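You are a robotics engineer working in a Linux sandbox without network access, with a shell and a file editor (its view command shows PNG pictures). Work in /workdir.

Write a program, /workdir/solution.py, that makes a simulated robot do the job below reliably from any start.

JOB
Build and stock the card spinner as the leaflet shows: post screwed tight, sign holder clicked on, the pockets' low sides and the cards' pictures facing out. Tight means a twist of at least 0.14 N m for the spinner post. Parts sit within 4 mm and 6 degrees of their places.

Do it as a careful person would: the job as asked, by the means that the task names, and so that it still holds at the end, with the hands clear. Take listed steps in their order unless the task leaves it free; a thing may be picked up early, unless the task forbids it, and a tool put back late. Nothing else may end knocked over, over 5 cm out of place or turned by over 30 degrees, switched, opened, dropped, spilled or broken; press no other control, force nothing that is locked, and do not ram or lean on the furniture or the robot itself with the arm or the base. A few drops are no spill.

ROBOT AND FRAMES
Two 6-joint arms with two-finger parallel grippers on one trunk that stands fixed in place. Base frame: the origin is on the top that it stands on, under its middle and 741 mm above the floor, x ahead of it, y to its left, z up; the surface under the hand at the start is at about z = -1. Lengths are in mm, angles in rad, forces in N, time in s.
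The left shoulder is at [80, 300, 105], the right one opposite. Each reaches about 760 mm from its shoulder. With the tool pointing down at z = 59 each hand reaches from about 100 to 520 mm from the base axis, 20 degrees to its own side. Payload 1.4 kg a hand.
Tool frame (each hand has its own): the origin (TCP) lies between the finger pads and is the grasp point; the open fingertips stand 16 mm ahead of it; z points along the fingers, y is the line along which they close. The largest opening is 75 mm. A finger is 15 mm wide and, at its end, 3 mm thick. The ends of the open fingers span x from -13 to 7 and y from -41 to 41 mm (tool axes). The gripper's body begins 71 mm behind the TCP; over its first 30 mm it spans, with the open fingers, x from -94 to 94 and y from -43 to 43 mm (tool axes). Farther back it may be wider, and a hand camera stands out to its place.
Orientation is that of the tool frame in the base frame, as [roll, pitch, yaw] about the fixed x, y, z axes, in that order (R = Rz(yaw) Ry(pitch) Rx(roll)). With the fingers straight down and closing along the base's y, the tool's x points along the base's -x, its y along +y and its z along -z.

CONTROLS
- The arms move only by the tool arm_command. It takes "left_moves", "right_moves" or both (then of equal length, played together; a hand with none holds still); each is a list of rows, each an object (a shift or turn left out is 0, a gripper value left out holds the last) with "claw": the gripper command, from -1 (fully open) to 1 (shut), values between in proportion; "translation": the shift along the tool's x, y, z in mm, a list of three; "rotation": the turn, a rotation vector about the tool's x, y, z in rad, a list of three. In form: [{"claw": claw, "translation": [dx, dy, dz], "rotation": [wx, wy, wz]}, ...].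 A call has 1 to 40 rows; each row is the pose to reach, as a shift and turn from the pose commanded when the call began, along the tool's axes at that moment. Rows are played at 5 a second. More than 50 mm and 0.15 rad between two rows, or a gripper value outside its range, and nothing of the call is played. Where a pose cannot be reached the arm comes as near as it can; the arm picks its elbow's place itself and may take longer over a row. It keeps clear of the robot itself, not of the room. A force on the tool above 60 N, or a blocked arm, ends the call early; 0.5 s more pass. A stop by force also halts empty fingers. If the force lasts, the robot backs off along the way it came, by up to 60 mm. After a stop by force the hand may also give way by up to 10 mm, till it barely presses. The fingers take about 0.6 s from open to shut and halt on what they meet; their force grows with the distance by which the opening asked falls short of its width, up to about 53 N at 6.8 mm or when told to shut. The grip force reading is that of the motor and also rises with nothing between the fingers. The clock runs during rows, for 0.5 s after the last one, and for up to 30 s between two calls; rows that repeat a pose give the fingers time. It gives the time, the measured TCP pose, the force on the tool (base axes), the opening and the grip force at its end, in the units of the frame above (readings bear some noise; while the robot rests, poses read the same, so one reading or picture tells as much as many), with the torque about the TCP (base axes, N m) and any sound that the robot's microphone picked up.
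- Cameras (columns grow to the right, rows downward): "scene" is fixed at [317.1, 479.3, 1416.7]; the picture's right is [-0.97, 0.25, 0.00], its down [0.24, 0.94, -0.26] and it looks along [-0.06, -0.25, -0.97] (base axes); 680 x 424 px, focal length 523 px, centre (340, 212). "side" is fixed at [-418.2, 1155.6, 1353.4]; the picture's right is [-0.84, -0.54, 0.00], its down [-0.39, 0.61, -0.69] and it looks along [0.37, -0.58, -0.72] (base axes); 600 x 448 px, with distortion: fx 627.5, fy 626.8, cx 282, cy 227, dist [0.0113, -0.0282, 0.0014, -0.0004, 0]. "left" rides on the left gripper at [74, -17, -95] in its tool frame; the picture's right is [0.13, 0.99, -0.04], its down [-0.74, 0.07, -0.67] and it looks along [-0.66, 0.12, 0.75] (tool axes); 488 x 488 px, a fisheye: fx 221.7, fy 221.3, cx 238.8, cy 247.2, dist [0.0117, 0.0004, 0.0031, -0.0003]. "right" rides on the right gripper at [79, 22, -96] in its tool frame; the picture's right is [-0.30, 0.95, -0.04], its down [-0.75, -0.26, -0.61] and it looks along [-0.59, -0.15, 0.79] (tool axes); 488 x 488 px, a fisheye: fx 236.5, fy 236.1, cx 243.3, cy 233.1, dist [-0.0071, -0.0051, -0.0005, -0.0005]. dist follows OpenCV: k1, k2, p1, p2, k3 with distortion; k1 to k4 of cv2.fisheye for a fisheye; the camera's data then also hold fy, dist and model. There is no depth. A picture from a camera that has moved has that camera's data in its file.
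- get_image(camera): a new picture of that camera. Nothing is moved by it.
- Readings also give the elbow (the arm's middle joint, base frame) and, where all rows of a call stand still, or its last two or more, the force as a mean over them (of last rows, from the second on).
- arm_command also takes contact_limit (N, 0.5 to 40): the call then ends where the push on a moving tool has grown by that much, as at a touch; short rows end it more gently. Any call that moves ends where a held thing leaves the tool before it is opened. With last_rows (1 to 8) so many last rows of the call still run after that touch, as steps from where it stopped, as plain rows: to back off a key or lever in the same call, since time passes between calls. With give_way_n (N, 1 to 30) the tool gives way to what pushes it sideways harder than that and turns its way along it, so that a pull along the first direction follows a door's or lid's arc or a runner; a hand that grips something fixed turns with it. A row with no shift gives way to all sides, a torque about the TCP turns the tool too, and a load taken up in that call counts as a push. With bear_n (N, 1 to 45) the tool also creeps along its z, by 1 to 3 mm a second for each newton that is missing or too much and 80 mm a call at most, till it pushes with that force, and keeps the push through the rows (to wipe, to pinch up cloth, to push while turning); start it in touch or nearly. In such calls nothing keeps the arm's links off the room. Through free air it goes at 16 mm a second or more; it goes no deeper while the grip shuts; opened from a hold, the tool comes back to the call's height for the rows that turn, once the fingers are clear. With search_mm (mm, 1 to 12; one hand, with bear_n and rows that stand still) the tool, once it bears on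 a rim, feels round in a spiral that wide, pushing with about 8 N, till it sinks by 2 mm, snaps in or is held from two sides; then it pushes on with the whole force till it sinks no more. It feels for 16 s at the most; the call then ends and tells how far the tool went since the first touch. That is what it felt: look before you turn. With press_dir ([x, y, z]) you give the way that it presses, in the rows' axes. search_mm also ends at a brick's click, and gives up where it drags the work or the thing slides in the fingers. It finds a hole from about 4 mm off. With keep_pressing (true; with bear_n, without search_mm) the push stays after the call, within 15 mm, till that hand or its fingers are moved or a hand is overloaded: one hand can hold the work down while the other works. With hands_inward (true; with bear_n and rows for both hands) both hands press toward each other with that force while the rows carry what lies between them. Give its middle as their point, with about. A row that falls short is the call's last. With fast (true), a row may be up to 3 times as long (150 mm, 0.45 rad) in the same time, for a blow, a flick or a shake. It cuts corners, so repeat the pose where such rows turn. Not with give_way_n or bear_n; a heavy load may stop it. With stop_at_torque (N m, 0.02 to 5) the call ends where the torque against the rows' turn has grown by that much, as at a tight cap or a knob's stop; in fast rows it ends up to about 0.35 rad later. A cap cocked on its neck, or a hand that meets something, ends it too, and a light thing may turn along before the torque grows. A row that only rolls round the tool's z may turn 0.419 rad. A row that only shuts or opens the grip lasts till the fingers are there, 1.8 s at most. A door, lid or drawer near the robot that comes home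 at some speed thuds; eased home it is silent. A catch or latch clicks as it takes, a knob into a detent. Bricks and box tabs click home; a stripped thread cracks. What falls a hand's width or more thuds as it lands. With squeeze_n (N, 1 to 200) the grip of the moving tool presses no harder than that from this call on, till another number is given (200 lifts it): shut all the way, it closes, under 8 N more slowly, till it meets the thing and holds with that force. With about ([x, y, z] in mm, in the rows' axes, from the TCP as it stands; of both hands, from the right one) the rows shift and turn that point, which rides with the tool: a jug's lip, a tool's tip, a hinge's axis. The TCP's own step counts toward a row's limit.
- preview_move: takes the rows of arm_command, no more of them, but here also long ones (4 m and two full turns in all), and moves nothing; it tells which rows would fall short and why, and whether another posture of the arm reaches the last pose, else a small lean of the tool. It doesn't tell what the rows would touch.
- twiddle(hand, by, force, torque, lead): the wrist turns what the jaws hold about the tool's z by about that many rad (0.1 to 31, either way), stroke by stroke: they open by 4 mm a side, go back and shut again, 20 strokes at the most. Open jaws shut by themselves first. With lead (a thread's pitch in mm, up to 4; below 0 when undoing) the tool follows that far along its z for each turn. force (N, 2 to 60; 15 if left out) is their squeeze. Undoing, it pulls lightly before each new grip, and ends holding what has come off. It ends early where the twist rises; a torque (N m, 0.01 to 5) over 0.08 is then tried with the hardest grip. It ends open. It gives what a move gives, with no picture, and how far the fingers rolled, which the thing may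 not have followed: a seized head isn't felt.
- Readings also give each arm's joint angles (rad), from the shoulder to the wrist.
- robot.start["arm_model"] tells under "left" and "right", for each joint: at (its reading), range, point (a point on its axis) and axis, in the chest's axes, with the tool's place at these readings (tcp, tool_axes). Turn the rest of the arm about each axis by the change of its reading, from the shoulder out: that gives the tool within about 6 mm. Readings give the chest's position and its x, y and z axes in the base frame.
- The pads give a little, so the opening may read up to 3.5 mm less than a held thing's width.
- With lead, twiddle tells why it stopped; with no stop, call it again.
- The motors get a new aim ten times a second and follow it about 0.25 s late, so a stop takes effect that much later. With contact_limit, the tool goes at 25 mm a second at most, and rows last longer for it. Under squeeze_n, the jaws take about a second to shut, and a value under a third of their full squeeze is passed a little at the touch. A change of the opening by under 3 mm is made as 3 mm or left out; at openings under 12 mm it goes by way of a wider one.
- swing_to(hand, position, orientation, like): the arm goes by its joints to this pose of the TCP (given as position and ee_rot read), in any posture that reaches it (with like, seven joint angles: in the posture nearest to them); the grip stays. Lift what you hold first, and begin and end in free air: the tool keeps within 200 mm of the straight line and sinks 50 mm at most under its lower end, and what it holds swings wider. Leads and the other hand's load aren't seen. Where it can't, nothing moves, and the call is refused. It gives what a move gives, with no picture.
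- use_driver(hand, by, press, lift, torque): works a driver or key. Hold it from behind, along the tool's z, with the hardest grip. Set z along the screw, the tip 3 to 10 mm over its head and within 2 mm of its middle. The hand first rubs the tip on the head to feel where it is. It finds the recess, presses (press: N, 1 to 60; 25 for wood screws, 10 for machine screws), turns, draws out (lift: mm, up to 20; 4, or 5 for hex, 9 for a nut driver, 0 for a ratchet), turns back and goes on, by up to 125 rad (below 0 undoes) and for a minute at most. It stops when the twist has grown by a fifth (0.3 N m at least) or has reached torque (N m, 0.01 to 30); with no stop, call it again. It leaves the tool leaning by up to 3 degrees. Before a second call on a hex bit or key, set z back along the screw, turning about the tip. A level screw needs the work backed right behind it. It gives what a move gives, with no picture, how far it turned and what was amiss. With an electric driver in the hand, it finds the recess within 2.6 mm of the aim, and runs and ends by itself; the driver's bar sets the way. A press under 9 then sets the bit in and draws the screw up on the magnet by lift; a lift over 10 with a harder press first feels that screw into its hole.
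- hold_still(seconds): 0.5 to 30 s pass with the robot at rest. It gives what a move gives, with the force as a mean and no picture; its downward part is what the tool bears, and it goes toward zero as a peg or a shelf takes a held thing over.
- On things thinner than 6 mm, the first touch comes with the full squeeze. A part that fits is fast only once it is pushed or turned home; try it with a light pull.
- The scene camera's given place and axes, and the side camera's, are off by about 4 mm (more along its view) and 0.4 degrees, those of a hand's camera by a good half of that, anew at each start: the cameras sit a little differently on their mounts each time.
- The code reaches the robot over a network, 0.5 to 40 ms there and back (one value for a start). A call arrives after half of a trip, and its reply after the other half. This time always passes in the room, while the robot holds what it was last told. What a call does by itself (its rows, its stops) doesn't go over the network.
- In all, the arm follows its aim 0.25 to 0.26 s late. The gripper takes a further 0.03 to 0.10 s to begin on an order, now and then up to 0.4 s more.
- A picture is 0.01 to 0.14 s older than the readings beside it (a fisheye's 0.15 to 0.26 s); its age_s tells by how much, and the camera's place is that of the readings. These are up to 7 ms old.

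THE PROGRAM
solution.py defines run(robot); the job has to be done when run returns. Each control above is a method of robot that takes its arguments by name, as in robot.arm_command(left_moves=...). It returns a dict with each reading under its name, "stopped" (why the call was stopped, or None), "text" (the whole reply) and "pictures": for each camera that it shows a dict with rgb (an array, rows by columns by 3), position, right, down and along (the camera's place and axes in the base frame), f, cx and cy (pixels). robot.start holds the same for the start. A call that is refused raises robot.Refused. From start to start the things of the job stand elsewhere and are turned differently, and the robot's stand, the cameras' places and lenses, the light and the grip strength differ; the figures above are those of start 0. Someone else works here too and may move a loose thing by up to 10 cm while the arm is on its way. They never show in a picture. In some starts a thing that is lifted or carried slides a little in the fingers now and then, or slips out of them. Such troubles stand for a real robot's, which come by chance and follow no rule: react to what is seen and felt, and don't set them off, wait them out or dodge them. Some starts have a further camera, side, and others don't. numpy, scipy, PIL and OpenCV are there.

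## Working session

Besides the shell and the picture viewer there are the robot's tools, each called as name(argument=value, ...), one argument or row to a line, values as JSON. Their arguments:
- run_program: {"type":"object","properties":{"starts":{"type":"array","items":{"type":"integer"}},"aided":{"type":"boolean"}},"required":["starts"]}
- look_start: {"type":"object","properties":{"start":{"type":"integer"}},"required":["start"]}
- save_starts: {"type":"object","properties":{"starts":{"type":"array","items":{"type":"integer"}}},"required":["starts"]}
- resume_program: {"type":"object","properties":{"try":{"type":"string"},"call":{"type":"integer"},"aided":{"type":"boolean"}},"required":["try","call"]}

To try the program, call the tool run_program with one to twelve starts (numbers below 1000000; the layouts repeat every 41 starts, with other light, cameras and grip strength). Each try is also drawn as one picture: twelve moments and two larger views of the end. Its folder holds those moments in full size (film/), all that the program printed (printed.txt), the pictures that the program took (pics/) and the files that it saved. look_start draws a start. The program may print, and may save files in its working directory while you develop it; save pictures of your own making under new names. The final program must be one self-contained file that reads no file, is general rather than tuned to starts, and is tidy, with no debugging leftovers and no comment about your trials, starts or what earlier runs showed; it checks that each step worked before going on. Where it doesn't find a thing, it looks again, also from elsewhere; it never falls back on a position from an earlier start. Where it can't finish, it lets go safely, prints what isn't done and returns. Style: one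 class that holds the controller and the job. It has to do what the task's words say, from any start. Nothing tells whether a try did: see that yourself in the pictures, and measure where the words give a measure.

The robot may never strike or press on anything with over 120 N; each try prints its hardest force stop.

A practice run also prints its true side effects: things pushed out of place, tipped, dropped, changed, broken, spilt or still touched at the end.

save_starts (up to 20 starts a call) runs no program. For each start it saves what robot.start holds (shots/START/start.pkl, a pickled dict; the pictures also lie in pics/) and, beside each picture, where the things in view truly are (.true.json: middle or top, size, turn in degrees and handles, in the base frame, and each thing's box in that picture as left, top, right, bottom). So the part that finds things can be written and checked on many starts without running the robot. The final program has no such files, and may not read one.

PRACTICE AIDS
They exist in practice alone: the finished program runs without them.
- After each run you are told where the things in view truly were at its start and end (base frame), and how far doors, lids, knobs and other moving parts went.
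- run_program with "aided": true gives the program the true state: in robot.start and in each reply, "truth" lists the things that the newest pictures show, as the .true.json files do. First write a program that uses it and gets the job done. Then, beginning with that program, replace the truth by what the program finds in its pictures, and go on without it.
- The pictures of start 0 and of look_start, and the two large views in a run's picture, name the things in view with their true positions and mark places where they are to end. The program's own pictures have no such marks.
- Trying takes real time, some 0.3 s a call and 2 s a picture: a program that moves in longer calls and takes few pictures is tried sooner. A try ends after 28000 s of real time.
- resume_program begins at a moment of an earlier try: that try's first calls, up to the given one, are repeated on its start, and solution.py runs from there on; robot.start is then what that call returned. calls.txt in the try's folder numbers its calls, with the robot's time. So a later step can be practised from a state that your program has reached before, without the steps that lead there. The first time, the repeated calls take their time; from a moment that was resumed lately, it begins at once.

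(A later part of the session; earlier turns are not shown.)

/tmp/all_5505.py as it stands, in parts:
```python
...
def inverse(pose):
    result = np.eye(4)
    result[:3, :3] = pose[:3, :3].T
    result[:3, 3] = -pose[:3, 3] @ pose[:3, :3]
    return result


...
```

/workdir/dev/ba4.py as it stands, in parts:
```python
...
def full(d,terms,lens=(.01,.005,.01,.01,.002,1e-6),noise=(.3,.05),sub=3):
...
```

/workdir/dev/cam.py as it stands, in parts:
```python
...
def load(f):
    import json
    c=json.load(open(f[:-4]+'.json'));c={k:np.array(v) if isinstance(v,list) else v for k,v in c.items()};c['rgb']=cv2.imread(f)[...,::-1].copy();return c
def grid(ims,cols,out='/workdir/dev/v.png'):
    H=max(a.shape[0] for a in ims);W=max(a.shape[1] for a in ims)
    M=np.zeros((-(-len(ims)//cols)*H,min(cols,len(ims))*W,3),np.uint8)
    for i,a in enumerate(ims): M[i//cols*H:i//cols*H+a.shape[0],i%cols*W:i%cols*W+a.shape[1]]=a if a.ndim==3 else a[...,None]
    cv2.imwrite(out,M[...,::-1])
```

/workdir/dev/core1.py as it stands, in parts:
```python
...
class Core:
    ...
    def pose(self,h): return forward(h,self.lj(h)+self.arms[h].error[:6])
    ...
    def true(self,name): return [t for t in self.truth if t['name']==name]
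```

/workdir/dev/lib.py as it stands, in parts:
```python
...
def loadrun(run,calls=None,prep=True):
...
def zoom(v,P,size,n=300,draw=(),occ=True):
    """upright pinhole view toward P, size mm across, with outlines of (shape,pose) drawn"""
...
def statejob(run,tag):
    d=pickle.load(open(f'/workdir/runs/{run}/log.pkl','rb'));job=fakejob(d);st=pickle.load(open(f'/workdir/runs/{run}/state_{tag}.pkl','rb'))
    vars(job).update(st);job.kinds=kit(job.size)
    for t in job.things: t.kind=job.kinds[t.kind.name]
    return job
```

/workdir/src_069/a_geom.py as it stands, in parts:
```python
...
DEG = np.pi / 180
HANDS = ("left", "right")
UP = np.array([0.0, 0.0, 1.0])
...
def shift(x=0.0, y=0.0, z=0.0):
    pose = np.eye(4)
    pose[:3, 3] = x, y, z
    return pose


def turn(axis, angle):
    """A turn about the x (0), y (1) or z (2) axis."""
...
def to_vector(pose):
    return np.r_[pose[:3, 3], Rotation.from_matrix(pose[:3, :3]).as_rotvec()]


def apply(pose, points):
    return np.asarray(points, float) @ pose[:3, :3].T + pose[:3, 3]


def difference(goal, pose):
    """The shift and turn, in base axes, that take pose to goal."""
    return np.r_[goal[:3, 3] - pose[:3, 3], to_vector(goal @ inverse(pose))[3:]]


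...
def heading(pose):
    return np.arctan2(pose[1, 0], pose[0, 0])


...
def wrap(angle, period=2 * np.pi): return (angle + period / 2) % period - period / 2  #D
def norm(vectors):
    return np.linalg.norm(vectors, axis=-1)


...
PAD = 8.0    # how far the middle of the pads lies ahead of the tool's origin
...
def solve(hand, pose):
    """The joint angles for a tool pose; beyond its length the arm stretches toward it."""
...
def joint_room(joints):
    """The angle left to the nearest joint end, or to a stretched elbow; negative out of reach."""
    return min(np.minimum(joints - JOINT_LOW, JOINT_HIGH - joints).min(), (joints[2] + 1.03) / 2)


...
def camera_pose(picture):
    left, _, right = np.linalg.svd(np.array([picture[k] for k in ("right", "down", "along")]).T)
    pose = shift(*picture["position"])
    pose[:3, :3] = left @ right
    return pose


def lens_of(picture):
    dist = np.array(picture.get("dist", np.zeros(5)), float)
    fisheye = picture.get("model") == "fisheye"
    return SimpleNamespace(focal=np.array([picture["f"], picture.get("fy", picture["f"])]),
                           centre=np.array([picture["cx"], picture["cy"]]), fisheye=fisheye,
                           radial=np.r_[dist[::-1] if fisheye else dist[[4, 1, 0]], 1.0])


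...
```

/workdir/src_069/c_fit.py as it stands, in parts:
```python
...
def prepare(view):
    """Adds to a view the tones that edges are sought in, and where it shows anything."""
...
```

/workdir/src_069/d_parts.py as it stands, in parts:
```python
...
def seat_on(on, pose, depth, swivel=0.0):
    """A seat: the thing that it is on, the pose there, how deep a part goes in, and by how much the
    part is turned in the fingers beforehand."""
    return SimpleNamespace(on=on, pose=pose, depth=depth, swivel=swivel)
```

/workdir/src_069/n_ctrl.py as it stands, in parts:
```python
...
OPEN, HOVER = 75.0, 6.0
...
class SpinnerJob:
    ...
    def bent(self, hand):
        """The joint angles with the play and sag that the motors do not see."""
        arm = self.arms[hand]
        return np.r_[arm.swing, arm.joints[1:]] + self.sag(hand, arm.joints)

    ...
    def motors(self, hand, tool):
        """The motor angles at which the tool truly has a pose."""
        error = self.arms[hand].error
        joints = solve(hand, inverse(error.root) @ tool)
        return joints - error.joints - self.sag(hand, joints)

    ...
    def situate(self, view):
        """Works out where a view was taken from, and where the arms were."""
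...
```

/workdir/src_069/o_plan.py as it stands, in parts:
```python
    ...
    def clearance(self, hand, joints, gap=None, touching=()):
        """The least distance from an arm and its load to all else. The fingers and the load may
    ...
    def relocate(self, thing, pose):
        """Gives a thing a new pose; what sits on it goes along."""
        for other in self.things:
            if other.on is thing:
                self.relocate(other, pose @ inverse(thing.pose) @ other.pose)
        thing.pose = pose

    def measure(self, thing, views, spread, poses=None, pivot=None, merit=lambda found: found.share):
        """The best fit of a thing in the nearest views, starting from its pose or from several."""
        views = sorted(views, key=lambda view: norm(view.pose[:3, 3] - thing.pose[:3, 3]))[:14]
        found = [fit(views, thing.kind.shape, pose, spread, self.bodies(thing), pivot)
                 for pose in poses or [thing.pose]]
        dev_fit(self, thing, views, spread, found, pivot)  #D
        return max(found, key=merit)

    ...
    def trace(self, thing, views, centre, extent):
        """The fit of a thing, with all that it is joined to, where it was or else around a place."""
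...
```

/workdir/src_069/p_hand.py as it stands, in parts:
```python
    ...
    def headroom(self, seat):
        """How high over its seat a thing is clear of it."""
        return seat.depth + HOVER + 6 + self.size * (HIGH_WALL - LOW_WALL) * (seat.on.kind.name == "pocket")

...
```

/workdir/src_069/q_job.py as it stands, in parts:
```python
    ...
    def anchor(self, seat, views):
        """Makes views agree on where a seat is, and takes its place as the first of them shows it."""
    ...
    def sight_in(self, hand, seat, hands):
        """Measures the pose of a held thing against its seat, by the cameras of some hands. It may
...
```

```bash
cd /workdir/dev && cat > t110.py <<'E'
from lib import *
import json
job=statejob('070_start1002','pocket1')
d=loadrun('070_start1002',calls=(1,60),prep=True)
mount={v.hand:v.mount for v in d['views']}
def mk(n,h):
    p=json.load(open(f'/workdir/runs/069_start1002/pics/{n}_{h}.json'));p['rgb']=cv2.imread(f'/workdir/runs/069_start1002/pics/{n}_{h}.png')[...,::-1].copy()
    a=job.arms[h];a.read=camera_pose(p)@inverse(mount[h]);a.joints=solve(h,a.read);a.swing=a.joints[0];a.gap=2 if h=='left' else 75
    return p
def views(*ns):
    P=[(mk(n,h),h,n) for n,h in ns];V=[]
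    for p,h,n in P:
        v=SimpleNamespace(hand=h,rgb=p['rgb'],lens=lens_of(p),mount=mount[h],joints=job.bent(h),stance={e:(job.bent(e),job.arms[e].gap) for e in HANDS},call=n,truth=None)
        V.append(job.situate(prepare(v)))
    return V
for t in job.things: print(t.kind.name,t.pose[:3,3].round(),round(heading(t.pose)/DEG))
# put the pockets as in 069
pk=job.pockets
h0=heading(job.turntable.pose);want=-2*DEG
k=min(pk,key=lambda p:abs(wrap(heading(p.pose)-want,2*np.pi)))
job.relocate(job.turntable,job.turntable.pose@turn(2,wrap(want-heading(k.pose),2*np.pi)))
seat=seat_on(job.turntable,inverse(job.turntable.pose)@k.pose,k.kind.depth)
arm=job.arms['left'];k.on=None;k.home=False;arm.held=k;arm.in_hand=inverse(k.move.grip)
print('grip',apply(k.move.grip,PAD*UP),np.arctan2(-k.move.grip[2,0],-k.move.grip[2,2])/DEG)
ims=[];out=[]
for ns in ([(681,'left'),(683,'right')],[(689,'left'),(691,'right')]):
    V=views(*ns);it=iter(V);job.look=lambda h:next(it)
    if not out:
        above=seat.on.pose@seat.pose@shift(0,0,job.headroom(seat))
        g=min(k.kind.grips,key=lambda g:norm(difference(above@g,job.tool('left'))*[1,1,1,57,57,57]));arm.in_hand=inverse(g)
        print('grip',apply(g,PAD*UP),np.arctan2(-g[2,0],-g[2,2])/DEG,difference(above@g,job.tool('left'))*[1,1,1,57,57,57])
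    job.sight_in('left',seat,HANDS)
    g=inverse(arm.in_hand);print('-> grip',apply(g,PAD*UP),np.arctan2(-g[2,0],-g[2,2])/DEG, to_vector(inverse(seat.on.pose@seat.pose)@k.pose)*[1,1,1,57,57,57])
    tool=seat.on.pose@seat.pose@shift(0,0,seat.depth+HOVER)@g;j=job.motors('left',tool);print('room',joint_room(j),j,job.clearance('left',j,touching=[k,seat.on]))
    out.append(g)
    for v in V:
        P=apply(k.pose,k.kind.shape.middle);ims+=[zoom(v,P,150,330),zoom(v,P,150,330,draw=[(k.kind.shape,k.pose),(job.turntable.kind.shape,job.turntable.pose)])]
grid(ims,4)
del job.look
pickle.dump({k:v for k,v in vars(job).items() if k not in('robot','reply')},open('/workdir/runs/070_start1002/state_x069.pkl','wb'))
E
rm -f v.png; python3 t110.py 2>&1 | cut -c1-200
```

```text
turntable [385. 108.  21.] 69
foot [385. 108.  -6.] 0
rack [303. -62.  -7.] -8
post [385. 108.  60.] -30
holder [336. 275.   1.] 0
bearing [385. 108.  12.] -45
sign [452. 263.   1.] 10
pocket [404.  40.  35.] -75
pocket [330. 152.  35.] 141
pocket [326.  69.  35.] -147
pocket [410. 174.  35.] 69
pocket [456. 105.  35.] -3
card [ 205. -152.    8.] 172
card [ 246. -158.    8.] 172
card [ 288. -164.    9.] 171
card [ 330. -169.    9.] 172
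card [ 371. -176.    9.] 172
grip [-4.25  0.   48.88] 24.000000000000014
grip [-4.25  0.   48.88] 24.000000000000014 [-1.73  1.46  0.16  0.5  -0.05  2.21]
stack [681, 683] [] 0.51 866 moved [ 0.  -0.5 -0.1 -1.7] 
  anchor left 0.52 738 [-2.2 -1.4 -0.2]
  anchor left 0.5 172 [-0.1  0.1 -0.3]
  anchor right 0.51 864 [ 0.  -0.2  0.2]
  anchor right 0.63 130 [-0.1  0.  -0.1]
stack own  anchor
SLID pocket 1.11 1.31 [-3.1  6.3 -0.4  6.3 -0.2 -0.1]
-> grip [-1.21  0.85 49.7 ] 30.714907865849238 [-3.97  4.13 20.76  6.18  0.35 -0.42]
room 0.33590065738608665 [-0.35  0.53 -0.36  1.18 -0.51  1.29] 5.1419054400368935
stack [689, 691] [] 0.52 884 moved [-2.2 -1.6 -0.1 -0.2] 
  anchor left 0.52 667 [-2.7 -2.5  0.3]
  anchor left 0.59 143 [-0.  -0.  -0.3]
  anchor right 0.51 884 [ 0.1 -0.4  0.5]
  anchor right 0.68 142 [-0.2 -0.  -0.2]
stack own  anchor
SLID pocket 0.98 1.37 [ 2.2 -5.2  6.4 -7.6  0.3 -0.6]
-> grip [-3.93 -0.36 44.43] 22.06520844299114 [-1.6  -0.23 26.11 -9.4  -0.84 -0.96]
room 0.2820078247240727 [-0.42  0.57 -0.42  1.24 -0.36  1.24] 5.137840458944467
```

View /workdir/dev/v.png

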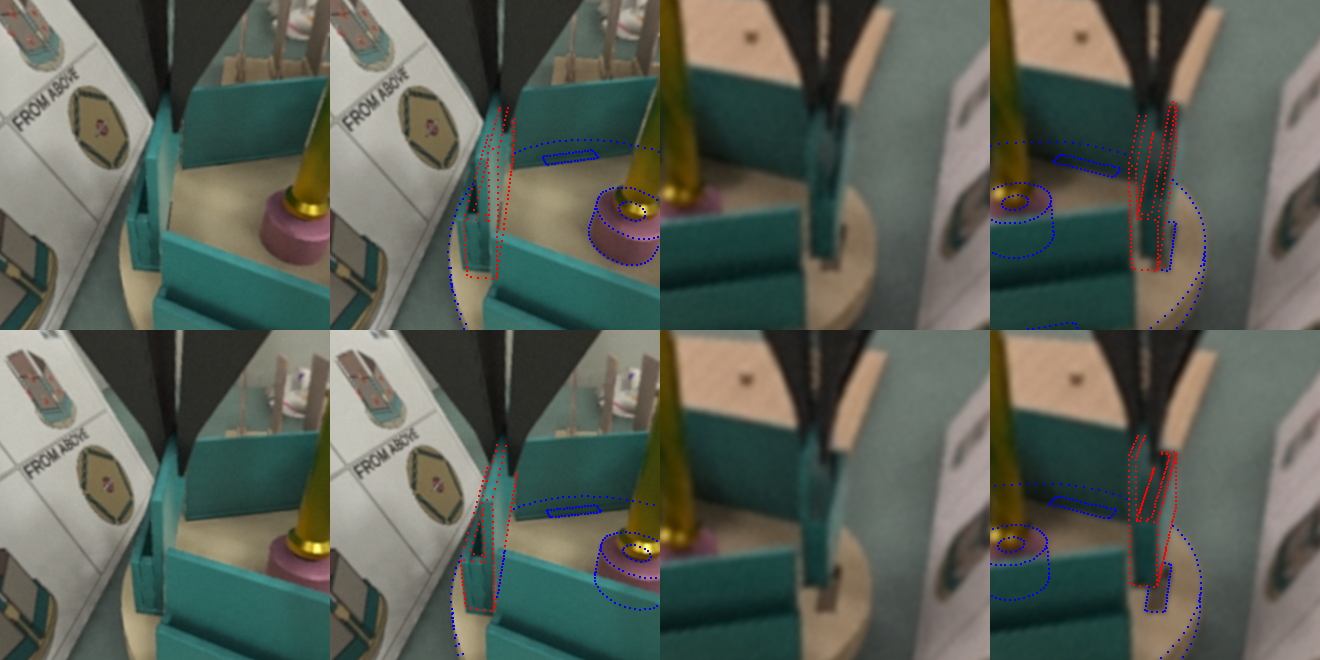

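```bash
cd /workdir && sed -n '1,/def aim_camera/p' src/o_plan.py | sed -n '/def measure/,$p'; cat dev/t101.py
```

```text
import re,glob,sys,numpy as np
from numpy.linalg import norm
np.set_printoptions(precision=1,suppress=True,linewidth=200)
def vec(l): return np.array(re.search(r'err \[([^\]]*)\]',l).group(1).split(),float)
HOST=dict(bearing='foot',turntable='foot',post='foot',holder='post',sign='holder',pocket='turntable',card='pocket')
for name,host in HOST.items():
  R=[]
  for f in sorted(glob.glob('/workdir/runs/%s*/trace.txt'%sys.argv[1])):
    on=False
    for l in open(f):
        if l.startswith('MOVE'): on=l.startswith('MOVE '+name) and 'to '+host in l;own=None;fits=[];pecks=0;rocks=0;first=False
        if not on: continue
        if l.startswith('stack own') and 'err' in l: own=vec(l);first=True
        if l.startswith('fit') and ' %s '%name in l and own is not None and not pecks and 'err' in l:
            last=(vec(l)-own,float(re.search(r'share \[([^\]]*)\]',l).group(1).split()[-1]))
            if first: fits.append(last)
            first=False
        if l.startswith('SLID') and fits and not pecks: fits[-1]=last
        pecks+=l.startswith('PECK');rocks+=l.startswith('ROCK')
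        if l.startswith('DONE') and fits:
            R.append((f.split('/')[-2],*fits[-1][0],fits[-1][1],pecks,rocks));on=False
  A=np.array([r[1:] for r in R]);m=np.median(A,0);l=norm(A[:,:2],axis=1)
  print(name,len(R),'median',np.round(m,2).tolist(),'lateral',np.percentile(l,[50,80,90,97]),'z',np.percentile(abs(A[:,2]-m[2]),[50,90,97]),'pecks',np.bincount(A[:,4].astype(int)))
  for r in R:
    if abs(r[3]-m[2])>2.5 or r[5]>3: print('    ',r[0],np.array(r[1:]))
```

```bash
cd /workdir && for d in runs/06[0-8]* runs/070*; do [ -f $d/trace.txt ] && grep -B1 -E "^SLID (pocket|card|sign)" $d/trace.txt | grep -v '^--' | sed -E 's/share \[[^]]*\]//; s/ +/ /g; s/ d \[[^]]*\]//' | paste - - | awk -v d=$(basename $d) '{print d, $0}'; done | python3 -c "
import sys,re
n=0
for l in sys.stdin:
    n+=1
    v=[float(x) for x in re.findall(r'-?[\d.]+',l.split('SLID')[-1])]
    if max(map(abs,v[2:5]))>4 or max(map(abs,v[5:]))>4: print(l.strip().replace('_start',':')[:170])
print(n)"
```

```text
060:450 fit 1 sign [1335, 1337] 227 err [-6.4 0.4 2.4] yaw 0 tilt 8.3/7	SLID sign 1.17 1.51 [ 7.4 4.9 0.4 3.8 -6.8 -0.1]
061:490 fit 142 card [970, 972] 178 err [-1.5 1. -4.6] yaw 1 tilt 2.8/3	SLID card 1.4 1.62 [ 4.4 -1.1 -0.8 -0.2 -0.7 -0.1]
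062:509 fit 92 pocket [718, 720] 426 err [-2.2 5.4 -2.7] yaw -1 tilt 2.0/2	SLID pocket 1.37 2.03 [ 0.3 -0.5 -9.3 0.1 -0. -0.3]
064:514 fit 61 pocket [527, 529] 345 err [-2.3 -5.4 -8.5] yaw -0 tilt 1.5/1	SLID pocket 1.33 1.49 [-0.3 0. -6.2 2.2 0.6 -0.1]
067:474 fit 100 card [698, 700] 183 err [-3.1 2.2 -0.9] yaw -0 tilt 0.7/0	SLID card 1.53 1.98 [ 0.1 0.1 -4.1 0.1 -0.1 0. ]
067:529 fit 163 card [1019, 1021] 129 err [-3.8 -0.1 -2.3] yaw -0 tilt 5.1/5	SLID card 1.35 1.72 [ 2.5 -1.8 -4.2 -1.2 -1.8 -0.1]
068:532 fit 164 card [1190, 1192] 198 err [-3.4 0.5 -0.2] yaw 1 tilt 2.6/2	SLID card 1.27 1.75 [ 1.8 2.5 -7. 1.8 -1.1 0.2]
068:557 fit 54 pocket [439, 441] 246 err [-3. -1.4 -1.2] yaw -1 tilt 1.9/2	SLID pocket 1.36 2.13 [ 0. 0.2 -7.4 -0. -0.2 0.2]
068:573 fit 142 card [845, 847] 193 err [-3.3 1.4 0.5] yaw -0 tilt 6.1/6	SLID card 1.18 1.99 [ 2.9 3.7 -7.5 2.9 -1.9 0.2]
13
```

```bash
cd /workdir && grep -n "    def \|^def " src/o_plan.py src/c_fit.py; sed -n '/def viewpoints/,/def aim_camera/p' src/o_plan.py; sed -n '/def measure/,/^$/p' src/o_plan.py; sed -n '/^def fit/,/^def [a-z]*_/p' src/c_fit.py
```

```text
src/o_plan.py:4:    def bodies(self, *but):
src/o_plan.py:8:    def balls(self, hand, joints, gap):
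src/o_plan.py:18:    def space_of(self, hand):
src/o_plan.py:26:    def clearance(self, hand, joints, gap=None, touching=()):
src/o_plan.py:53:    def route(self, hand, goal):
src/o_plan.py:58:        def clear(a, b, margin):
src/o_plan.py:67:        def escapes(joints):
src/o_plan.py:98:    def travel(self, hand, goal, gap=None):
src/o_plan.py:105:    def berth(self, hand):
src/o_plan.py:110:    def park(self, hand):
src/o_plan.py:118:    def viewpoints(self, hand, points, distance, bodies, avoid=(), height=0.8):
src/o_plan.py:136:    def aim_camera(self, hand, points, distance, bodies=(), avoid=(), height=0.8):
src/o_plan.py:141:    def views_around(self, hand, place, count, distance=230):
src/o_plan.py:148:    def nearer_hand(self, place):
src/o_plan.py:151:    def seek(self, kind, views, bodies, centre, extent, growth=0.0, least=0.17):
src/o_plan.py:165:    def discover(self, name, views, beside=None, growth=0.0):
src/o_plan.py:180:    def add(self, name, pose, on=None):
src/o_plan.py:184:    def resize(self, growth):
src/o_plan.py:191:    def relocate(self, thing, pose):
src/o_plan.py:198:    def measure(self, thing, views, spread, poses=None, pivot=None, merit=lambda found: found.share):
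src/o_plan.py:206:    def ground(self, thing, views):
src/o_plan.py:214:    def mark_bounds(self, cloud):
src/o_plan.py:230:    def level(self, views):
src/o_plan.py:247:    def survey(self):
src/o_plan.py:280:    def take_stock(self, views):
src/o_plan.py:294:    def find_picture(self, card, views):
src/o_plan.py:301:        def vote(view):
src/o_plan.py:319:    def trace(self, thing, views, centre, extent):
src/o_plan.py:335:    def find_again(self, root):
src/c_fit.py:5:def pixels_of(view, points):
src/c_fit.py:9:def sample(image, pixels):
src/c_fit.py:17:def prepare(view):
src/c_fit.py:27:def in_sight(view, points, bodies):
src/c_fit.py:33:def distinct_edges(view, shape, pose, bodies):
src/c_fit.py:41:    def flanked(by):
src/c_fit.py:48:def find_edges(view, shape, pose, bodies, span):
src/c_fit.py:75:def fit(views, shape, pose, spread, bodies=(), pivot=None, within=np.inf):
src/c_fit.py:116:def ramp(values, zero, one):
src/c_fit.py:120:def colour_map(view, colour):
src/c_fit.py:136:def unhidden(view):
src/c_fit.py:146:def colour_agreement(views, colour, points):
src/c_fit.py:156:def likely_poses(views, kind, bodies, centre, extent):
src/c_fit.py:165:    def mean_over(region):
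src/c_fit.py:185:def point_cloud(views, matches):
src/c_fit.py:199:def print_seen(view, patch, text, bodies):
    def viewpoints(self, hand, points, distance, bodies, avoid=(), height=0.8):
        """Postures from which a hand's camera sees points, the best first: near the distance and
        the height (an angle), and from other directions than the eyes to avoid."""
        target, mount, options = np.mean(points, 0), self.arms[hand].mount, []
        lows, highs = (0.8, -np.pi, 0.2, -0.6, -0.2, -0.9), (2.4, np.pi, 1.45, 0.6, 0.25, 0.9)
        for far, yaw, rise, pan, tilt, roll in self.rng.uniform(lows, highs, (2500, 6)):
            look = hand_pose(target, yaw, np.pi / 2 - rise) @ shift(z=-far * distance)
            tool = look @ turn(2, roll) @ turn(0, 0.6 * pan) @ turn(1, 0.22 + tilt) @ shift(*-mount[:3, 3])
            joints = self.motors(hand, tool)
            if joint_room(joints) > 0.02:
                apart = min([1.1] + [norm(unit(eye - target) + look[:3, 2]) for eye in avoid])
                options.append((abs(np.log(far)) + 0.5 * abs(rise - height) - apart, joints, look[:3, 3]))
        other = self.arms[OTHER[hand]]
        bodies = bodies + arm_bodies(OTHER[hand], other.aim + other.error.joints, other.gap, other.error.root)
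        clear = ((cost + 2 * hidden(points, eye, bodies).mean(), joints)
                 for cost, joints, eye in sorted(options, key=FIRST) if self.clearance(hand, joints, OPEN) > 30)
        return [joints for _, joints in sorted(itertools.islice(clear, 80), key=FIRST)]

    def aim_camera(self, hand, points, distance, bodies=(), avoid=(), height=0.8):
    def measure(self, thing, views, spread, poses=None, pivot=None, merit=lambda found: found.share):
        """The best fit of a thing in the nearest views, starting from its pose or from several."""
        views = sorted(views, key=lambda view: norm(view.pose[:3, 3] - thing.pose[:3, 3]))[:14]
        found = [fit(views, thing.kind.shape, pose, spread, self.bodies(thing), pivot)
                 for pose in poses or [thing.pose]]
        dev_fit(self, thing, views, spread, found, pivot)  #D
        return max(found, key=merit)

def fit(views, shape, pose, spread, bodies=(), pivot=None, within=np.inf):
    """Moves a shape onto its edges in the views.

    The spread tells how far it may shift and turn, in the frame of the pivot (its own, if none is
    given), and grow; only edges within a distance of the pivot count. The result holds the pose,
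    the growth, and the share of the outline that lies on edges."""
    spread, total, rng = np.maximum(spread, 1e-6), np.zeros(7), np.random.default_rng(0)
    start, bodies = pose if pivot is None else pivot, list(bodies)
    axes, local = start[:3, :3], inverse(start) @ pose
    span = 2 * (spread[:3].max() + spread[3:].max() * shape.reach / 2)
    for width in (1.0, 0.4, 0.15, 0.0, 0.0):
        found = [find_edges(view, shape, pose, bodies, width * span + abs(total[6]) * shape.reach)
                 for view in views]
        found = [np.concatenate(each) for each in zip(*found)]
        points, slopes, offsets, strengths = (each[norm(found[0] - start[:3, 3]) < within] for each in found)
        levers, slopes = (points - apply(start, total[:3])) @ axes, slopes @ axes
        jacobian = np.hstack([slopes, np.cross(levers, slopes), (levers * slopes).sum(1)[:, None]])
        offsets = offsets - jacobian[:, 6:] * total[6]
        blur = np.maximum(0.8, 0.3 * width * norm(jacobian * spread))[:, None]
        step = np.zeros(7)
        if width:
            some = rng.permutation(len(points))[:500]
            tries = np.vstack([step, rng.normal(size=(500, 7)) * spread * width])
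            misses = ((tries @ jacobian[some].T)[..., None] - offsets[some]) / blur[some]
            scores = (strengths[some] / (1 + misses ** 2)).max(2).sum(1)
            step = tries[np.argmax(scores * (1 - 0.004 * norm((total + tries) / spread) ** 2))]
        for tolerance in np.geomspace(1.3, 0.7, 6):
            misses = offsets - (jacobian @ step)[:, None]
            weights = strengths * np.exp(-0.5 * (misses / (tolerance * blur)) ** 2)
            share = weights.max(1).sum() / (len(points) + 1)
            weights *= strengths / (weights.sum(1)[:, None] + 0.15) / (2 * blur) ** 2
            normal = jacobian.T * weights.sum(1) @ jacobian + np.diag(spread ** -2)
            step = step + np.linalg.solve(normal, jacobian.T @ (weights * misses).sum(1)
                                          - (total + step) / spread ** 2)
        total = total + step
        pose = start @ to_pose(total) @ local
    return SimpleNamespace(pose=pose, growth=total[6], share=share, count=len(points), change=total)


# ---------------------------------------------------------------------------- finding

def ramp(values, zero, one):
    return np.clip((values - zero) / (one - zero), 0, 1)


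def colour_map(view, colour):
```

```bash
cd /workdir/dev && sed -e '/^ims=\[\]/,$d' -e '/^for t in job.things: print/d' t110.py > t111.py && cat >> t111.py <<'E'
ims=[]
for ns in ([(681,'left'),(683,'right')],[(689,'left'),(691,'right')],[(695,'left'),(698,'right')],[(695,'left'),(701,'right')]):
    V=views(*ns);arm.in_hand=inverse(k.move.grip);k.pose=job.tool('left')@arm.in_hand;pads=job.tool('left')@shift(z=PAD)
    job.anchor(seat,V)
    print([apply(inverse(k.pose),v.pose[:3,3]).round() for v in V], to_vector(inverse(seat.on.pose@seat.pose)@k.pose)*[1,1,1,57,57,57])
    for W in ([V[0]],[V[1]],V):
      for sp in ([.01]*3+[0]*4,[1.5,1,1.5,.006,.025,.006,0],[3,2,3,.03,.04,.02,0]):
        f=job.measure(k,W,np.array(sp),pivot=pads);print(len(W),W[0].hand,round(f.share,2),f.count,(to_vector(inverse(k.pose)@f.pose)*[1,1,1,57,57,57]).round(1))
    for v in V:
        P=apply(k.pose,k.kind.shape.middle);ims+=[zoom(v,P,130,300,draw=[(k.kind.shape,k.pose)]+[(job.turntable.kind.shape,job.turntable.pose)])]
grid(ims,4)
E
rm -f v.png; python3 t111.py 2>&1 | grep -v anchor | cut -c1-200
```

```text
grip [-4.25  0.   48.88] 24.000000000000014
stack [681, 683] [] 0.51 866 moved [ 0.  -0.5 -0.1 -1.7] 
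[array([-17., 113., 114.]), array([  31., -310.,  217.])] [-0.66 -0.87 21.39 -0.5   0.03 -0.56]
1 left 0.51 126 [ 0. -0.  0. -0.  0.  0.]
1 left 0.62 122 [-0.  -0.7  0.6  0.2  0.1  0. ]
1 left 0.63 118 [-0.1 -0.8  0.3  0.4  0.4  0.1]
1 right 0.18 149 [ 0.  0. -0.  0. -0.  0.]
1 right 0.44 149 [-3.  -0.5 -0.3  0.4  0.3  0.2]
1 right 0.55 133 [-3.6  1.8  3.2 -0.2  2.1  0.6]
2 left 0.33 275 [ 0. -0.  0. -0.  0.  0.]
2 left 0.36 273 [ 0.2 -1.1 -0.2  0.4  0.1  0.2]
2 left 0.38 274 [ 0.5 -1.6 -2.2  1.5  0.6  0.7]
stack [689, 691] [] 0.52 884 moved [-2.2 -1.6 -0.1 -0.2] 
[array([-17., 113., 114.]), array([  37., -334.,  176.])] [-0.96  0.41 21.62 -7.48 -1.11 -0.73]
1 left 0.48 121 [ 0. -0.  0. -0.  0.  0.]
1 left 0.57 116 [-0.1 -0.5  0.8  0.3  0.2  0. ]
1 left 0.61 112 [-0.2 -0.5  0.7  0.5  0.5  0.2]
1 right 0.23 172 [-0.  0.  0. -0. -0. -0.]
1 right 0.34 160 [-0.4  0.9  2.5 -0.5 -0.  -0.1]
1 right 0.4 181 [-1.3  0.9  3.1 -0.6  1.2 -0.7]
2 left 0.33 293 [-0. -0.  0. -0.  0. -0.]
2 left 0.43 277 [-0.4  0.2  2.6 -0.5  0.1 -0.1]
2 left 0.43 275 [-0.6  0.5  3.2 -0.7  0.3 -0.1]
stack [695, 698] [] 0.54 1034 moved [-3.4 -1.4 -0.3 -0.1] 
[array([-17., 113., 114.]), array([-261.,  -80.,  192.])] [-0.97  0.54 21.79 -7.48 -1.11 -0.68]
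1 left 0.49 121 [-0. -0.  0. -0.  0.  0.]
1 left 0.59 117 [-0.  -0.7  0.6  0.2  0.2  0.1]
1 left 0.62 113 [-0.1 -0.7  0.2  0.6  0.5  0.2]
1 right 0.36 114 [ 0.  0.  0.  0.  0. -0.]
1 right 0.73 113 [ 1.5  1.   2.2  0.3 -0.2  0. ]
1 right 0.82 113 [ 3.1  1.4  1.7  0.5 -1.2  0.4]
2 left 0.43 235 [-0.  0.  0.  0.  0.  0.]
2 left 0.54 221 [-0.3  0.5  2.7 -0.2  0.1  0.1]
2 left 0.54 220 [-0.4  0.5  2.9 -0.2  0.3  0.1]
stack [695, 701] [] 0.51 687 moved [0.1 0.1 0.  0.3] 
[array([-17., 113., 114.]), array([-294., -473.,  219.])] [-1.09  0.1  21.44 -7.48 -1.09 -0.98]
1 left 0.49 121 [-0. -0.  0. -0.  0.  0.]
1 left 0.59 117 [-0.  -0.7  0.6  0.2  0.2  0.1]
1 left 0.62 113 [-0.1 -0.7  0.2  0.5  0.5  0.2]
1 right 0.0 0 [ 0.  0.  0. -0.  0.  0.]
1 right 0.0 0 [ 0.  0.  0. -0.  0.  0.]
1 right 0.0 0 [ 0.  0.  0. -0.  0.  0.]
2 left 0.49 121 [-0. -0.  0. -0.  0.  0.]
2 left 0.59 117 [-0.  -0.7  0.6  0.2  0.2  0.1]
2 left 0.62 113 [-0.1 -0.7  0.2  0.5  0.5  0.2]
```

View /workdir/dev/v.png

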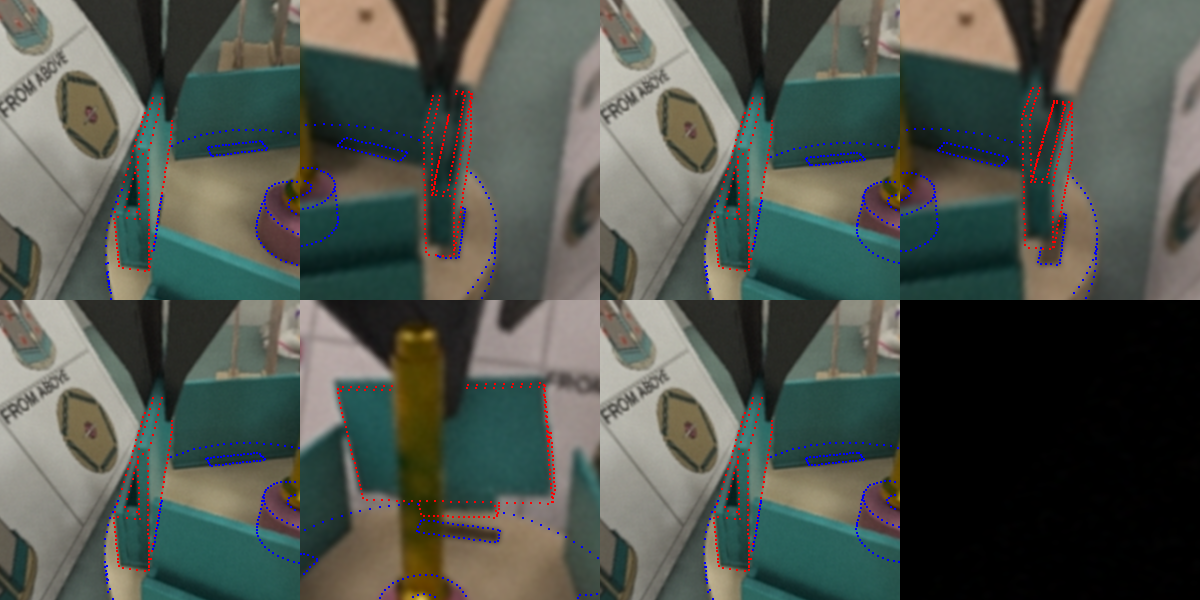

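```bash
cd /workdir && cat > dev/t112.py <<'E'
import re,glob,sys,numpy as np
from numpy.linalg import norm
np.set_printoptions(precision=2,suppress=True,linewidth=200)
def vec(l): return np.array(re.search(r'err \[([^\]]*)\]',l).group(1).split(),float)
HOST=dict(bearing='foot',turntable='foot',post='foot',holder='post',sign='holder',pocket='turntable',card='pocket')
for name,host in HOST.items():
  R=[]
  for f in sorted(glob.glob('/workdir/runs/06[1-8]*/trace.txt')):
    on=False
    for l in open(f):
        if l.startswith('MOVE'): on=l.startswith('MOVE '+name) and 'to '+host in l;own=None;first=False
        if not on: continue
        if l.startswith('HOME'): on=False
        if l.startswith('stack own'): own=vec(l) if 'err' in l else np.full(3,np.nan);first=True
        if l.startswith('fit') and ' %s '%name in l and own is not None and 'err' in l:
            last=(*(vec(l)-own),float(re.search(r'share \[([^\]]*)\]',l).group(1).split()[-1]))
            if first: R.append(last)
            first=False
        if l.startswith('SLID') and R: R[-1]=last
  A=np.array(R);m=np.nanmedian(A,0);e=norm(A[:,:3]-[0,0,m[2]],axis=1)
  print(name,len(A),'share pct 1,3,10,25,50',np.percentile(A[:,3],[1,3,10,25,50]))
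  for lo,hi in ((0,.36),(.36,.4),(.4,.44),(.44,.5),(.5,1)):
    k=(A[:,3]>=lo)&(A[:,3]<hi)&~np.isnan(e)
    if k.any(): print('    ',lo,hi,k.sum(),np.percentile(e[k],[50,90,100]))
E
python3 dev/t112.py; sed -n '/def let_go/,/def is_seated/p' src/q_job.py; grep -n "does not go" src/q_job.py;  grep -n "in_hand =\|in_hand," src/*.py; sed -n '/def trace/,$p' src/o_plan.py
```

```text
bearing 128 share pct 1,3,10,25,50 [0.42 0.44 0.47 0.51 0.56]
     0.4 0.44 3 [6.31 7.12 7.33]
     0.44 0.5 17 [1.48 7.09 8.5 ]
     0.5 1 108 [0.97 1.73 8.81]
turntable 125 share pct 1,3,10,25,50 [0.41 0.45 0.48 0.53 0.59]
     0.4 0.44 2 [2.81 3.46 3.63]
     0.44 0.5 19 [3.03 4.03 4.71]
     0.5 1 102 [1.19 2.83 4.44]
post 104 share pct 1,3,10,25,50 [0.35 0.49 0.62 0.65 0.68]
     0 0.36 3 [37.06 39.11 39.63]
     0.44 0.5 1 [6.57 6.57 6.57]
     0.5 1 100 [0.94 1.48 2.2 ]
holder 110 share pct 1,3,10,25,50 [0.42 0.44 0.5  0.54 0.57]
     0.4 0.44 3 [4.69 4.91 4.96]
     0.44 0.5 7 [2.22 4.69 4.87]
     0.5 1 100 [0.98 1.69 2.26]
sign 106 share pct 1,3,10,25,50 [0.44 0.45 0.47 0.5  0.56]
     0.4 0.44 1 [0.87 0.87 0.87]
     0.44 0.5 24 [0.95 3.72 6.27]
     0.5 1 81 [0.84 1.35 4.52]
pocket 519 share pct 1,3,10,25,50 [0.44 0.47 0.52 0.56 0.63]
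     0.4 0.44 4 [3.3  5.06 5.2 ]
     0.44 0.5 29 [1.14 2.05 5.9 ]
     0.5 1 486 [0.94 1.52 2.82]
card 536 share pct 1,3,10,25,50 [0.53 0.56 0.59 0.63 0.67]
     0.44 0.5 2 [1.15 1.2  1.21]
     0.5 1 534 [1.08 1.93 3.48]
    def let_go(self, hand):
        """Opens the fingers and draws them clear of the thing that they held."""
        arm = self.arms[hand]
        thing, arm.held, arm.load = arm.held, None, 0.0
        self.play(hand, [arm.aim])
        self.play(hand, [(arm.aim + 2 * arm.joints) / 3])    # so that the hand does not spring when it opens
        pose = self.tool(hand) @ arm.in_hand
        self.move_fingers(hand, thing.kind.opening)
        self.glide(hand, [self.way_out(hand, thing.kind, pose, inverse(arm.in_hand), [thing, thing.on])[1]])

    def is_seated(self, hand, thing, seat):
253:        raise RuntimeError(f"the {thing.kind.name} does not go in")
src/o_plan.py:15:            load = apply(true_pose(hand, bent, arm.error) @ arm.in_hand, arm.held.kind.shape.edges[::3, :3])
src/q_job.py:82:        arm.held, arm.in_hand = thing, to_pose(slip * [1, 0, 1, 0, 1, 0]) @ inverse(grip)
src/q_job.py:133:        thing.pose, pads = self.tool(hand) @ arm.in_hand, self.tool(hand) @ shift(z=PAD)
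src/q_job.py:157:        thing.pose, arm.in_hand = found.pose, inverse(self.tool(hand)) @ found.pose
src/r_steps.py:102:        arm.in_hand = inverse(swivelled(grip, -np.sign(seat.swivel) * (slant + force * DEG)))
    def trace(self, thing, views, centre, extent):
        """The fit of a thing, with all that it is joined to, where it was or else around a place."""
        shape, bodies = self.as_one(thing)
        kind = SimpleNamespace(**{**vars(thing.kind), "shape": shape})
        if thing is self.turntable and thing.on:
            kind.attitudes = [turn(2, angle * DEG) for angle in range(0, 360, 18)]
        leaning = 0.04 * (thing is not self.foot and not thing.on)
        spread = np.array([4, 4, 4, leaning, leaning, 0.08 * (len(kind.yaws) * len(kind.attitudes) > 1), 0])
        poses = [thing.pose, upright(thing.pose[:3, 3], heading(thing.pose))]
        found = [fit(views, shape, pose, spread, bodies) for pose in poses[:1 + (lean(thing.pose) > DEG)]]
        for each in [kind] + [self.kinds["fallen post"]] * (thing is self.post):
            found += filter(None, [self.seek(each, views, bodies, centre, extent)])
        plog('TRACE', kind.name, np.array([each.share for each in found]))  #D
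        best = max(found, key=lambda each: each.share + 0.04 * (each is found[0]))
        return fit(views, shape, best.pose, spread / 2, bodies)

    def find_again(self, root):
        """Looks at a thing on the top from several sides; if it is not there, seeks it all over the top."""
        mark = max(self.stack(root), key=lambda part: (part is self.turntable, bool(part.kind.colour)))
        floor, views = self.floor, []
        height = floor + 4 + mark.pose[2, 3] - root.pose[2, 3]
        for middle, extent in ((mark.pose[:2, 3], (130, 130)), (TOP_MIDDLE, TOP_EXTENT)):
            self.floor += 70    # it may stand anywhere
            for hand in HANDS:
                place = np.r_[middle, height] + [0, np.sign(ARM_ROOT[hand][1]) * (extent[1] - extent[0]) / 2, 40]
                if not self.arms[hand].held:
                    count = 3 if hand == self.nearer_hand(place) else 1
                    views += self.views_around(hand, place, count, 190 + extent[0] / 2)
                    self.park(hand)
                views.append(self.look(hand))
            self.floor = floor
            found = self.trace(mark, views, np.r_[middle, height], extent)
            plog('FOUND', mark.kind.name, found.share, found.count, (difference(found.pose, mark.pose) * [1, 1, 1, 57, 57, 57]).round(1), dev_err(mark.kind, found.pose, [t for v in views for t in v.truth or []]))  #D
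            if found.share > 0.3:
                self.relocate(root, righted(found.pose @ inverse(mark.pose) @ root.pose))
                if root is self.bearing:
                    self.ground(root, views)
                return
        raise RuntimeError(f"the {root.kind.name} is lost or has fallen over")
```

```bash
cd /workdir && for r in 054 055 056 057; do echo == $r; cat runs/${r}_start363/printed.txt | cut -c1-150 | head -32; done; sed -n '/^def experiment/,$p' runs/056_start363/solution.py | cut -c1-220 | head -30
```

```text
== 054
pin 0.48885239272412806 [275.35 134.78   4.1 ] [[-0.61 -0.71  0.35]
 [-0.61  0.71  0.35]
 [-0.5   0.   -0.87]]
True
right 1.6539746193736706 -0.7660444431189779
F [-2.3, 6.9, 18.8] [263.11 173.29  25.68] [269.7  129.13  17.96]
AttributeError: 'types.SimpleNamespace' object has no attribute 'in_hand'
== 055
pin 0.48885239272412806 [275.35 134.78   4.1 ] [[-0.61 -0.71  0.35]
 [-0.61  0.71  0.35]
 [-0.5   0.   -0.87]]
True
AttributeError: 'types.SimpleNamespace' object has no attribute 'hand'
== 056
left 0.9674330669850788 -0.7660444431189779
pin 2.038181046547085 40 -20 [[ -0.18  -0.97   0.18 224.93]
 [ -0.68   0.26   0.68 121.09]
 [ -0.71   0.    -0.71  15.42]]
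F [-1.8, -5.4, 32.6] [224.29 110.52   6.82] [224.93 121.09  15.42]
5 3 [-6.  3. -2.  1.  2. -1.] [-4.  8.  2.] [([275.0, 254.0, 26.0], -109.0, 1)] [([262.0, 159.0, 10.0], -54.0, 0)]
10 3 [-10.   3.  -1.   1.   3.  -0.] [  3.   8. -12.] [([270.0, 255.0, 26.0], -108.0, 1)] [([259.0, 159.0, 10.0], -53.0, 0)]
15 3 [-12.   3.  -1.   1.   3.   0.] [  3.  -0. -11.] [([268.0, 255.0, 26.0], -108.0, 1)] [([258.0, 159.0, 10.0], -52.0, 0)]
25 3 [-14.   5.   3.   1.   4.   1.] [  5.   8. -14.] [([265.0, 256.0, 26.0], -107.0, 2)] [([257.0, 160.0, 10.0], -51.0, 0)]
25 6 [-14.   4.   4.   1.   4.   1.] [  2.   2. -16.] [([265.0, 257.0, 26.0], -107.0, 1)] [([257.0, 161.0, 10.0], -51.0, 0)]
25 9 [-12.   4.   7.   1.   4.   1.] [  4.   8. -18.] [([266.0, 257.0, 26.0], -107.0, 1)] [([257.0, 160.0, 10.0], -51.0, 0)]
25 12 [-10.   4.  10.   1.   3.   1.] [  1.   5. -18.] [([268.0, 256.0, 26.0], -107.0, 1)] [([258.0, 160.0, 10.0], -52.0, 0)]
25 15 [-9.  3. 13.  1.  2.  0.] [ -1.   4. -16.] [([270.0, 256.0, 26.0], -108.0, 1)] [([259.0, 160.0, 10.0], -52.0, 0)]
== 057
RuntimeError: the turntable does not come free
def experiment(job):
    restore(job); self = job
    move = self.next_move([self.turntable])
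    print(move.hand, move.cost, move.grip[2, 2])
    self.take_hold(move.hand, self.turntable, move.grip)
    c = self.turntable.pose[:3, 3]
    arm = self.arms['left']; arm.held = None
    way = unit((self.holder.pose[:3, 3] - c) * [1, 1, 0])
    options = []
    for r in (18, 28, 40):
        for a in (-20, -10, 0, 10, 20):
            place = c + turn(2, a * DEG)[:3, :3] @ way * (100.4 * self.size + r)
            place[2] = self.board.pose[2, 3]
            tools = [hand_pose(place, yaw * DEG, pitch * DEG) @ shift(z=-16) for yaw in range(0, 360, 15) for pitch in (-30, -15, 0, 15, 30, 45)]
            options += [(self.strain('right', shift(z=15) @ t, 0, [self.turntable]) + 1 + t[2, 2] + r / 30, t, r, a) for t in tools]
    cost, tool, r, a = min(options, key=FIRST)
    print('pin', cost, r, a, tool[:3].round(2))
    assert cost < np.inf and self.travel('right', self.motors('right', shift(z=30) @ tool), 0)
    self.glide('right', [shift(z=3) @ tool])
    self.glide('right', [tool], press=25)
    print('F', self.reply['right_force'], self.tool('right')[:3, 3], tool[:3, 3])
    arm.held = self.turntable; arm.load = self.turntable.kind.weight
    start = self.turntable.pose @ inverse(arm.in_hand)
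    for z, f in ((5, 3), (10, 3), (15, 3), (25, 3), (25, 6), (25, 9), (25, 12), (25, 15)):
        self.glide('left', [shift(z=z) @ start], 30, press=-f)
        self.robot.get_image(camera='left')
        print(z, f, (difference(self.tool('left'), start) * [1, 1, 1, 57, 57, 57]).round(), np.round(self.reply['left_force']), tr('turntable'), tr('board'))
    self.look('right')
```

```bash
cd /workdir && ls shots | tr '\n' ' '; grep -o "'board': '[^']*'" runs/056_start363/solution.py; python3 - <<'E'
import json,glob,numpy as np,os
for s in sorted(os.listdir('shots'),key=lambda x:int(x) if x.isdigit() else 0):
    T={}
    for f in glob.glob(f'shots/{s}/pics/*.true.json'):
        j=json.load(open(f)); j=j if isinstance(j,list) else j.get('things',j)
        for t in j: T[t['name']]=t
    if 'turntable board' in T and 'spinner turntable' in T:
        b,t=T['turntable board'],T['spinner turntable'];d=np.array(t['centre'])-b['centre'];a=np.radians(b['yaw'])
        print(s,np.round([d[0]*np.cos(a)+d[1]*np.sin(a),-d[0]*np.sin(a)+d[1]*np.cos(a),d[2]]),t['size'][0],t['tilt'],(t['yaw']-b['yaw'])%72,end=' | ')
E
```

```text
0 1 10 11 12 13 14 15 153 16 165 17 18 19 198 2 20 201 202 203 205 206 207 208 209 21 210 211 212 213 214 215 216 217 218 22 23 24 25 26 27 28 29 3 30 31 32 33 34 35 36 37 38 39 4 40 41 42 43 44 45 46 47 48 49 5 50 51 52 53 54 55 56 57 58 59 6 7 8 9 1 [-36.  -0.  16.] 198.0 0 2.0 | 2 [-37.   1.  16.] 203.0 0 24.0 | 4 [-32.  -0.  15.] 175.0 0 11.0 | 8 [-32.   0.  14.] 177.0 0 17.0 | 9 [-36.   0.  16.] 200.0 0 38.0 | 10 [-36.   0.  16.] 193.0 0 6.0 | 13 [-34.   0.  15.] 184.0 0 36.0 | 14 [-35.  -0.  16.] 190.0 0 1.0 | 18 [-34.  -1.  15.] 182.0 0 36.0 | 20 [-35.   0.  15.] 188.0 0 54.0 | 22 [-35.   0.  15.] 188.0 0 57.0 | 23 [-37.   0.  16.] 197.0 0 19.0 | 24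 [-34.   0.  15.] 180.0 0 42.0 | 28 [-35.  -0.  16.] 194.0 0 20.0 | 29 [-34.   0.  15.] 182.0 0 57.0 | 31 [-38.   0.  16.] 204.0 0 43.0 | 32 [-37.  -0.  17.] 203.0 0 51.0 | 34 [-113.   59.   15.] 184.0 0 57.0 | 35 [-69.  68.  16.] 191.0 1 16.0 | 37 [-33.  -0.  14.] 179.0 0 3.0 | 39 [-37.  -0.  17.] 202.0 0 14.0 | 42 [-36.  -0.  16.] 198.0 0 2.0 | 43 [-37.   1.  16.] 203.0 0 24.0 | 45 [-32.  -0.  15.] 175.0 0 11.0 | 49 [-32.   0.  14.] 177.0 0 17.0 | 50 [-36.   0.  16.] 200.0 0 38.0 | 51 [-36.   0.  16.] 193.0 0 6.0 | 54 [-34.   0.  15.] 184.0 0 36.0 | 55 [-35.  -0.  16.] 190.0 0 1.0 | 59 [-34.  -1.  15.] 182.0 0 36.0 | 165 [-36.  -0.  16.] 198.0 0 2.0 | 198 [-113.   59.   15.] 184.0 0 57.0 | 201 [-33.  -0.  14.] 179.0 0 3.0 | 203 [-37.  -0.  17.] 202.0 0 14.0 | 206 [-36.  -0.  16.] 198.0 0 2.0 | 207 [-37.   1.  16.] 203.0 0 24.0 | 209 [-32.  -0.  15.] 175.0 0 11.0 | 213 [-32.   0.  14.] 177.0 0 17.0 | 214 [-36.   0.  16.] 200.0 0 38.0 | 215 [-36.   0.  16.] 193.0 0 6.0 | 218 [-34.   0.  15.] 184.0 0 36.0 | 
```

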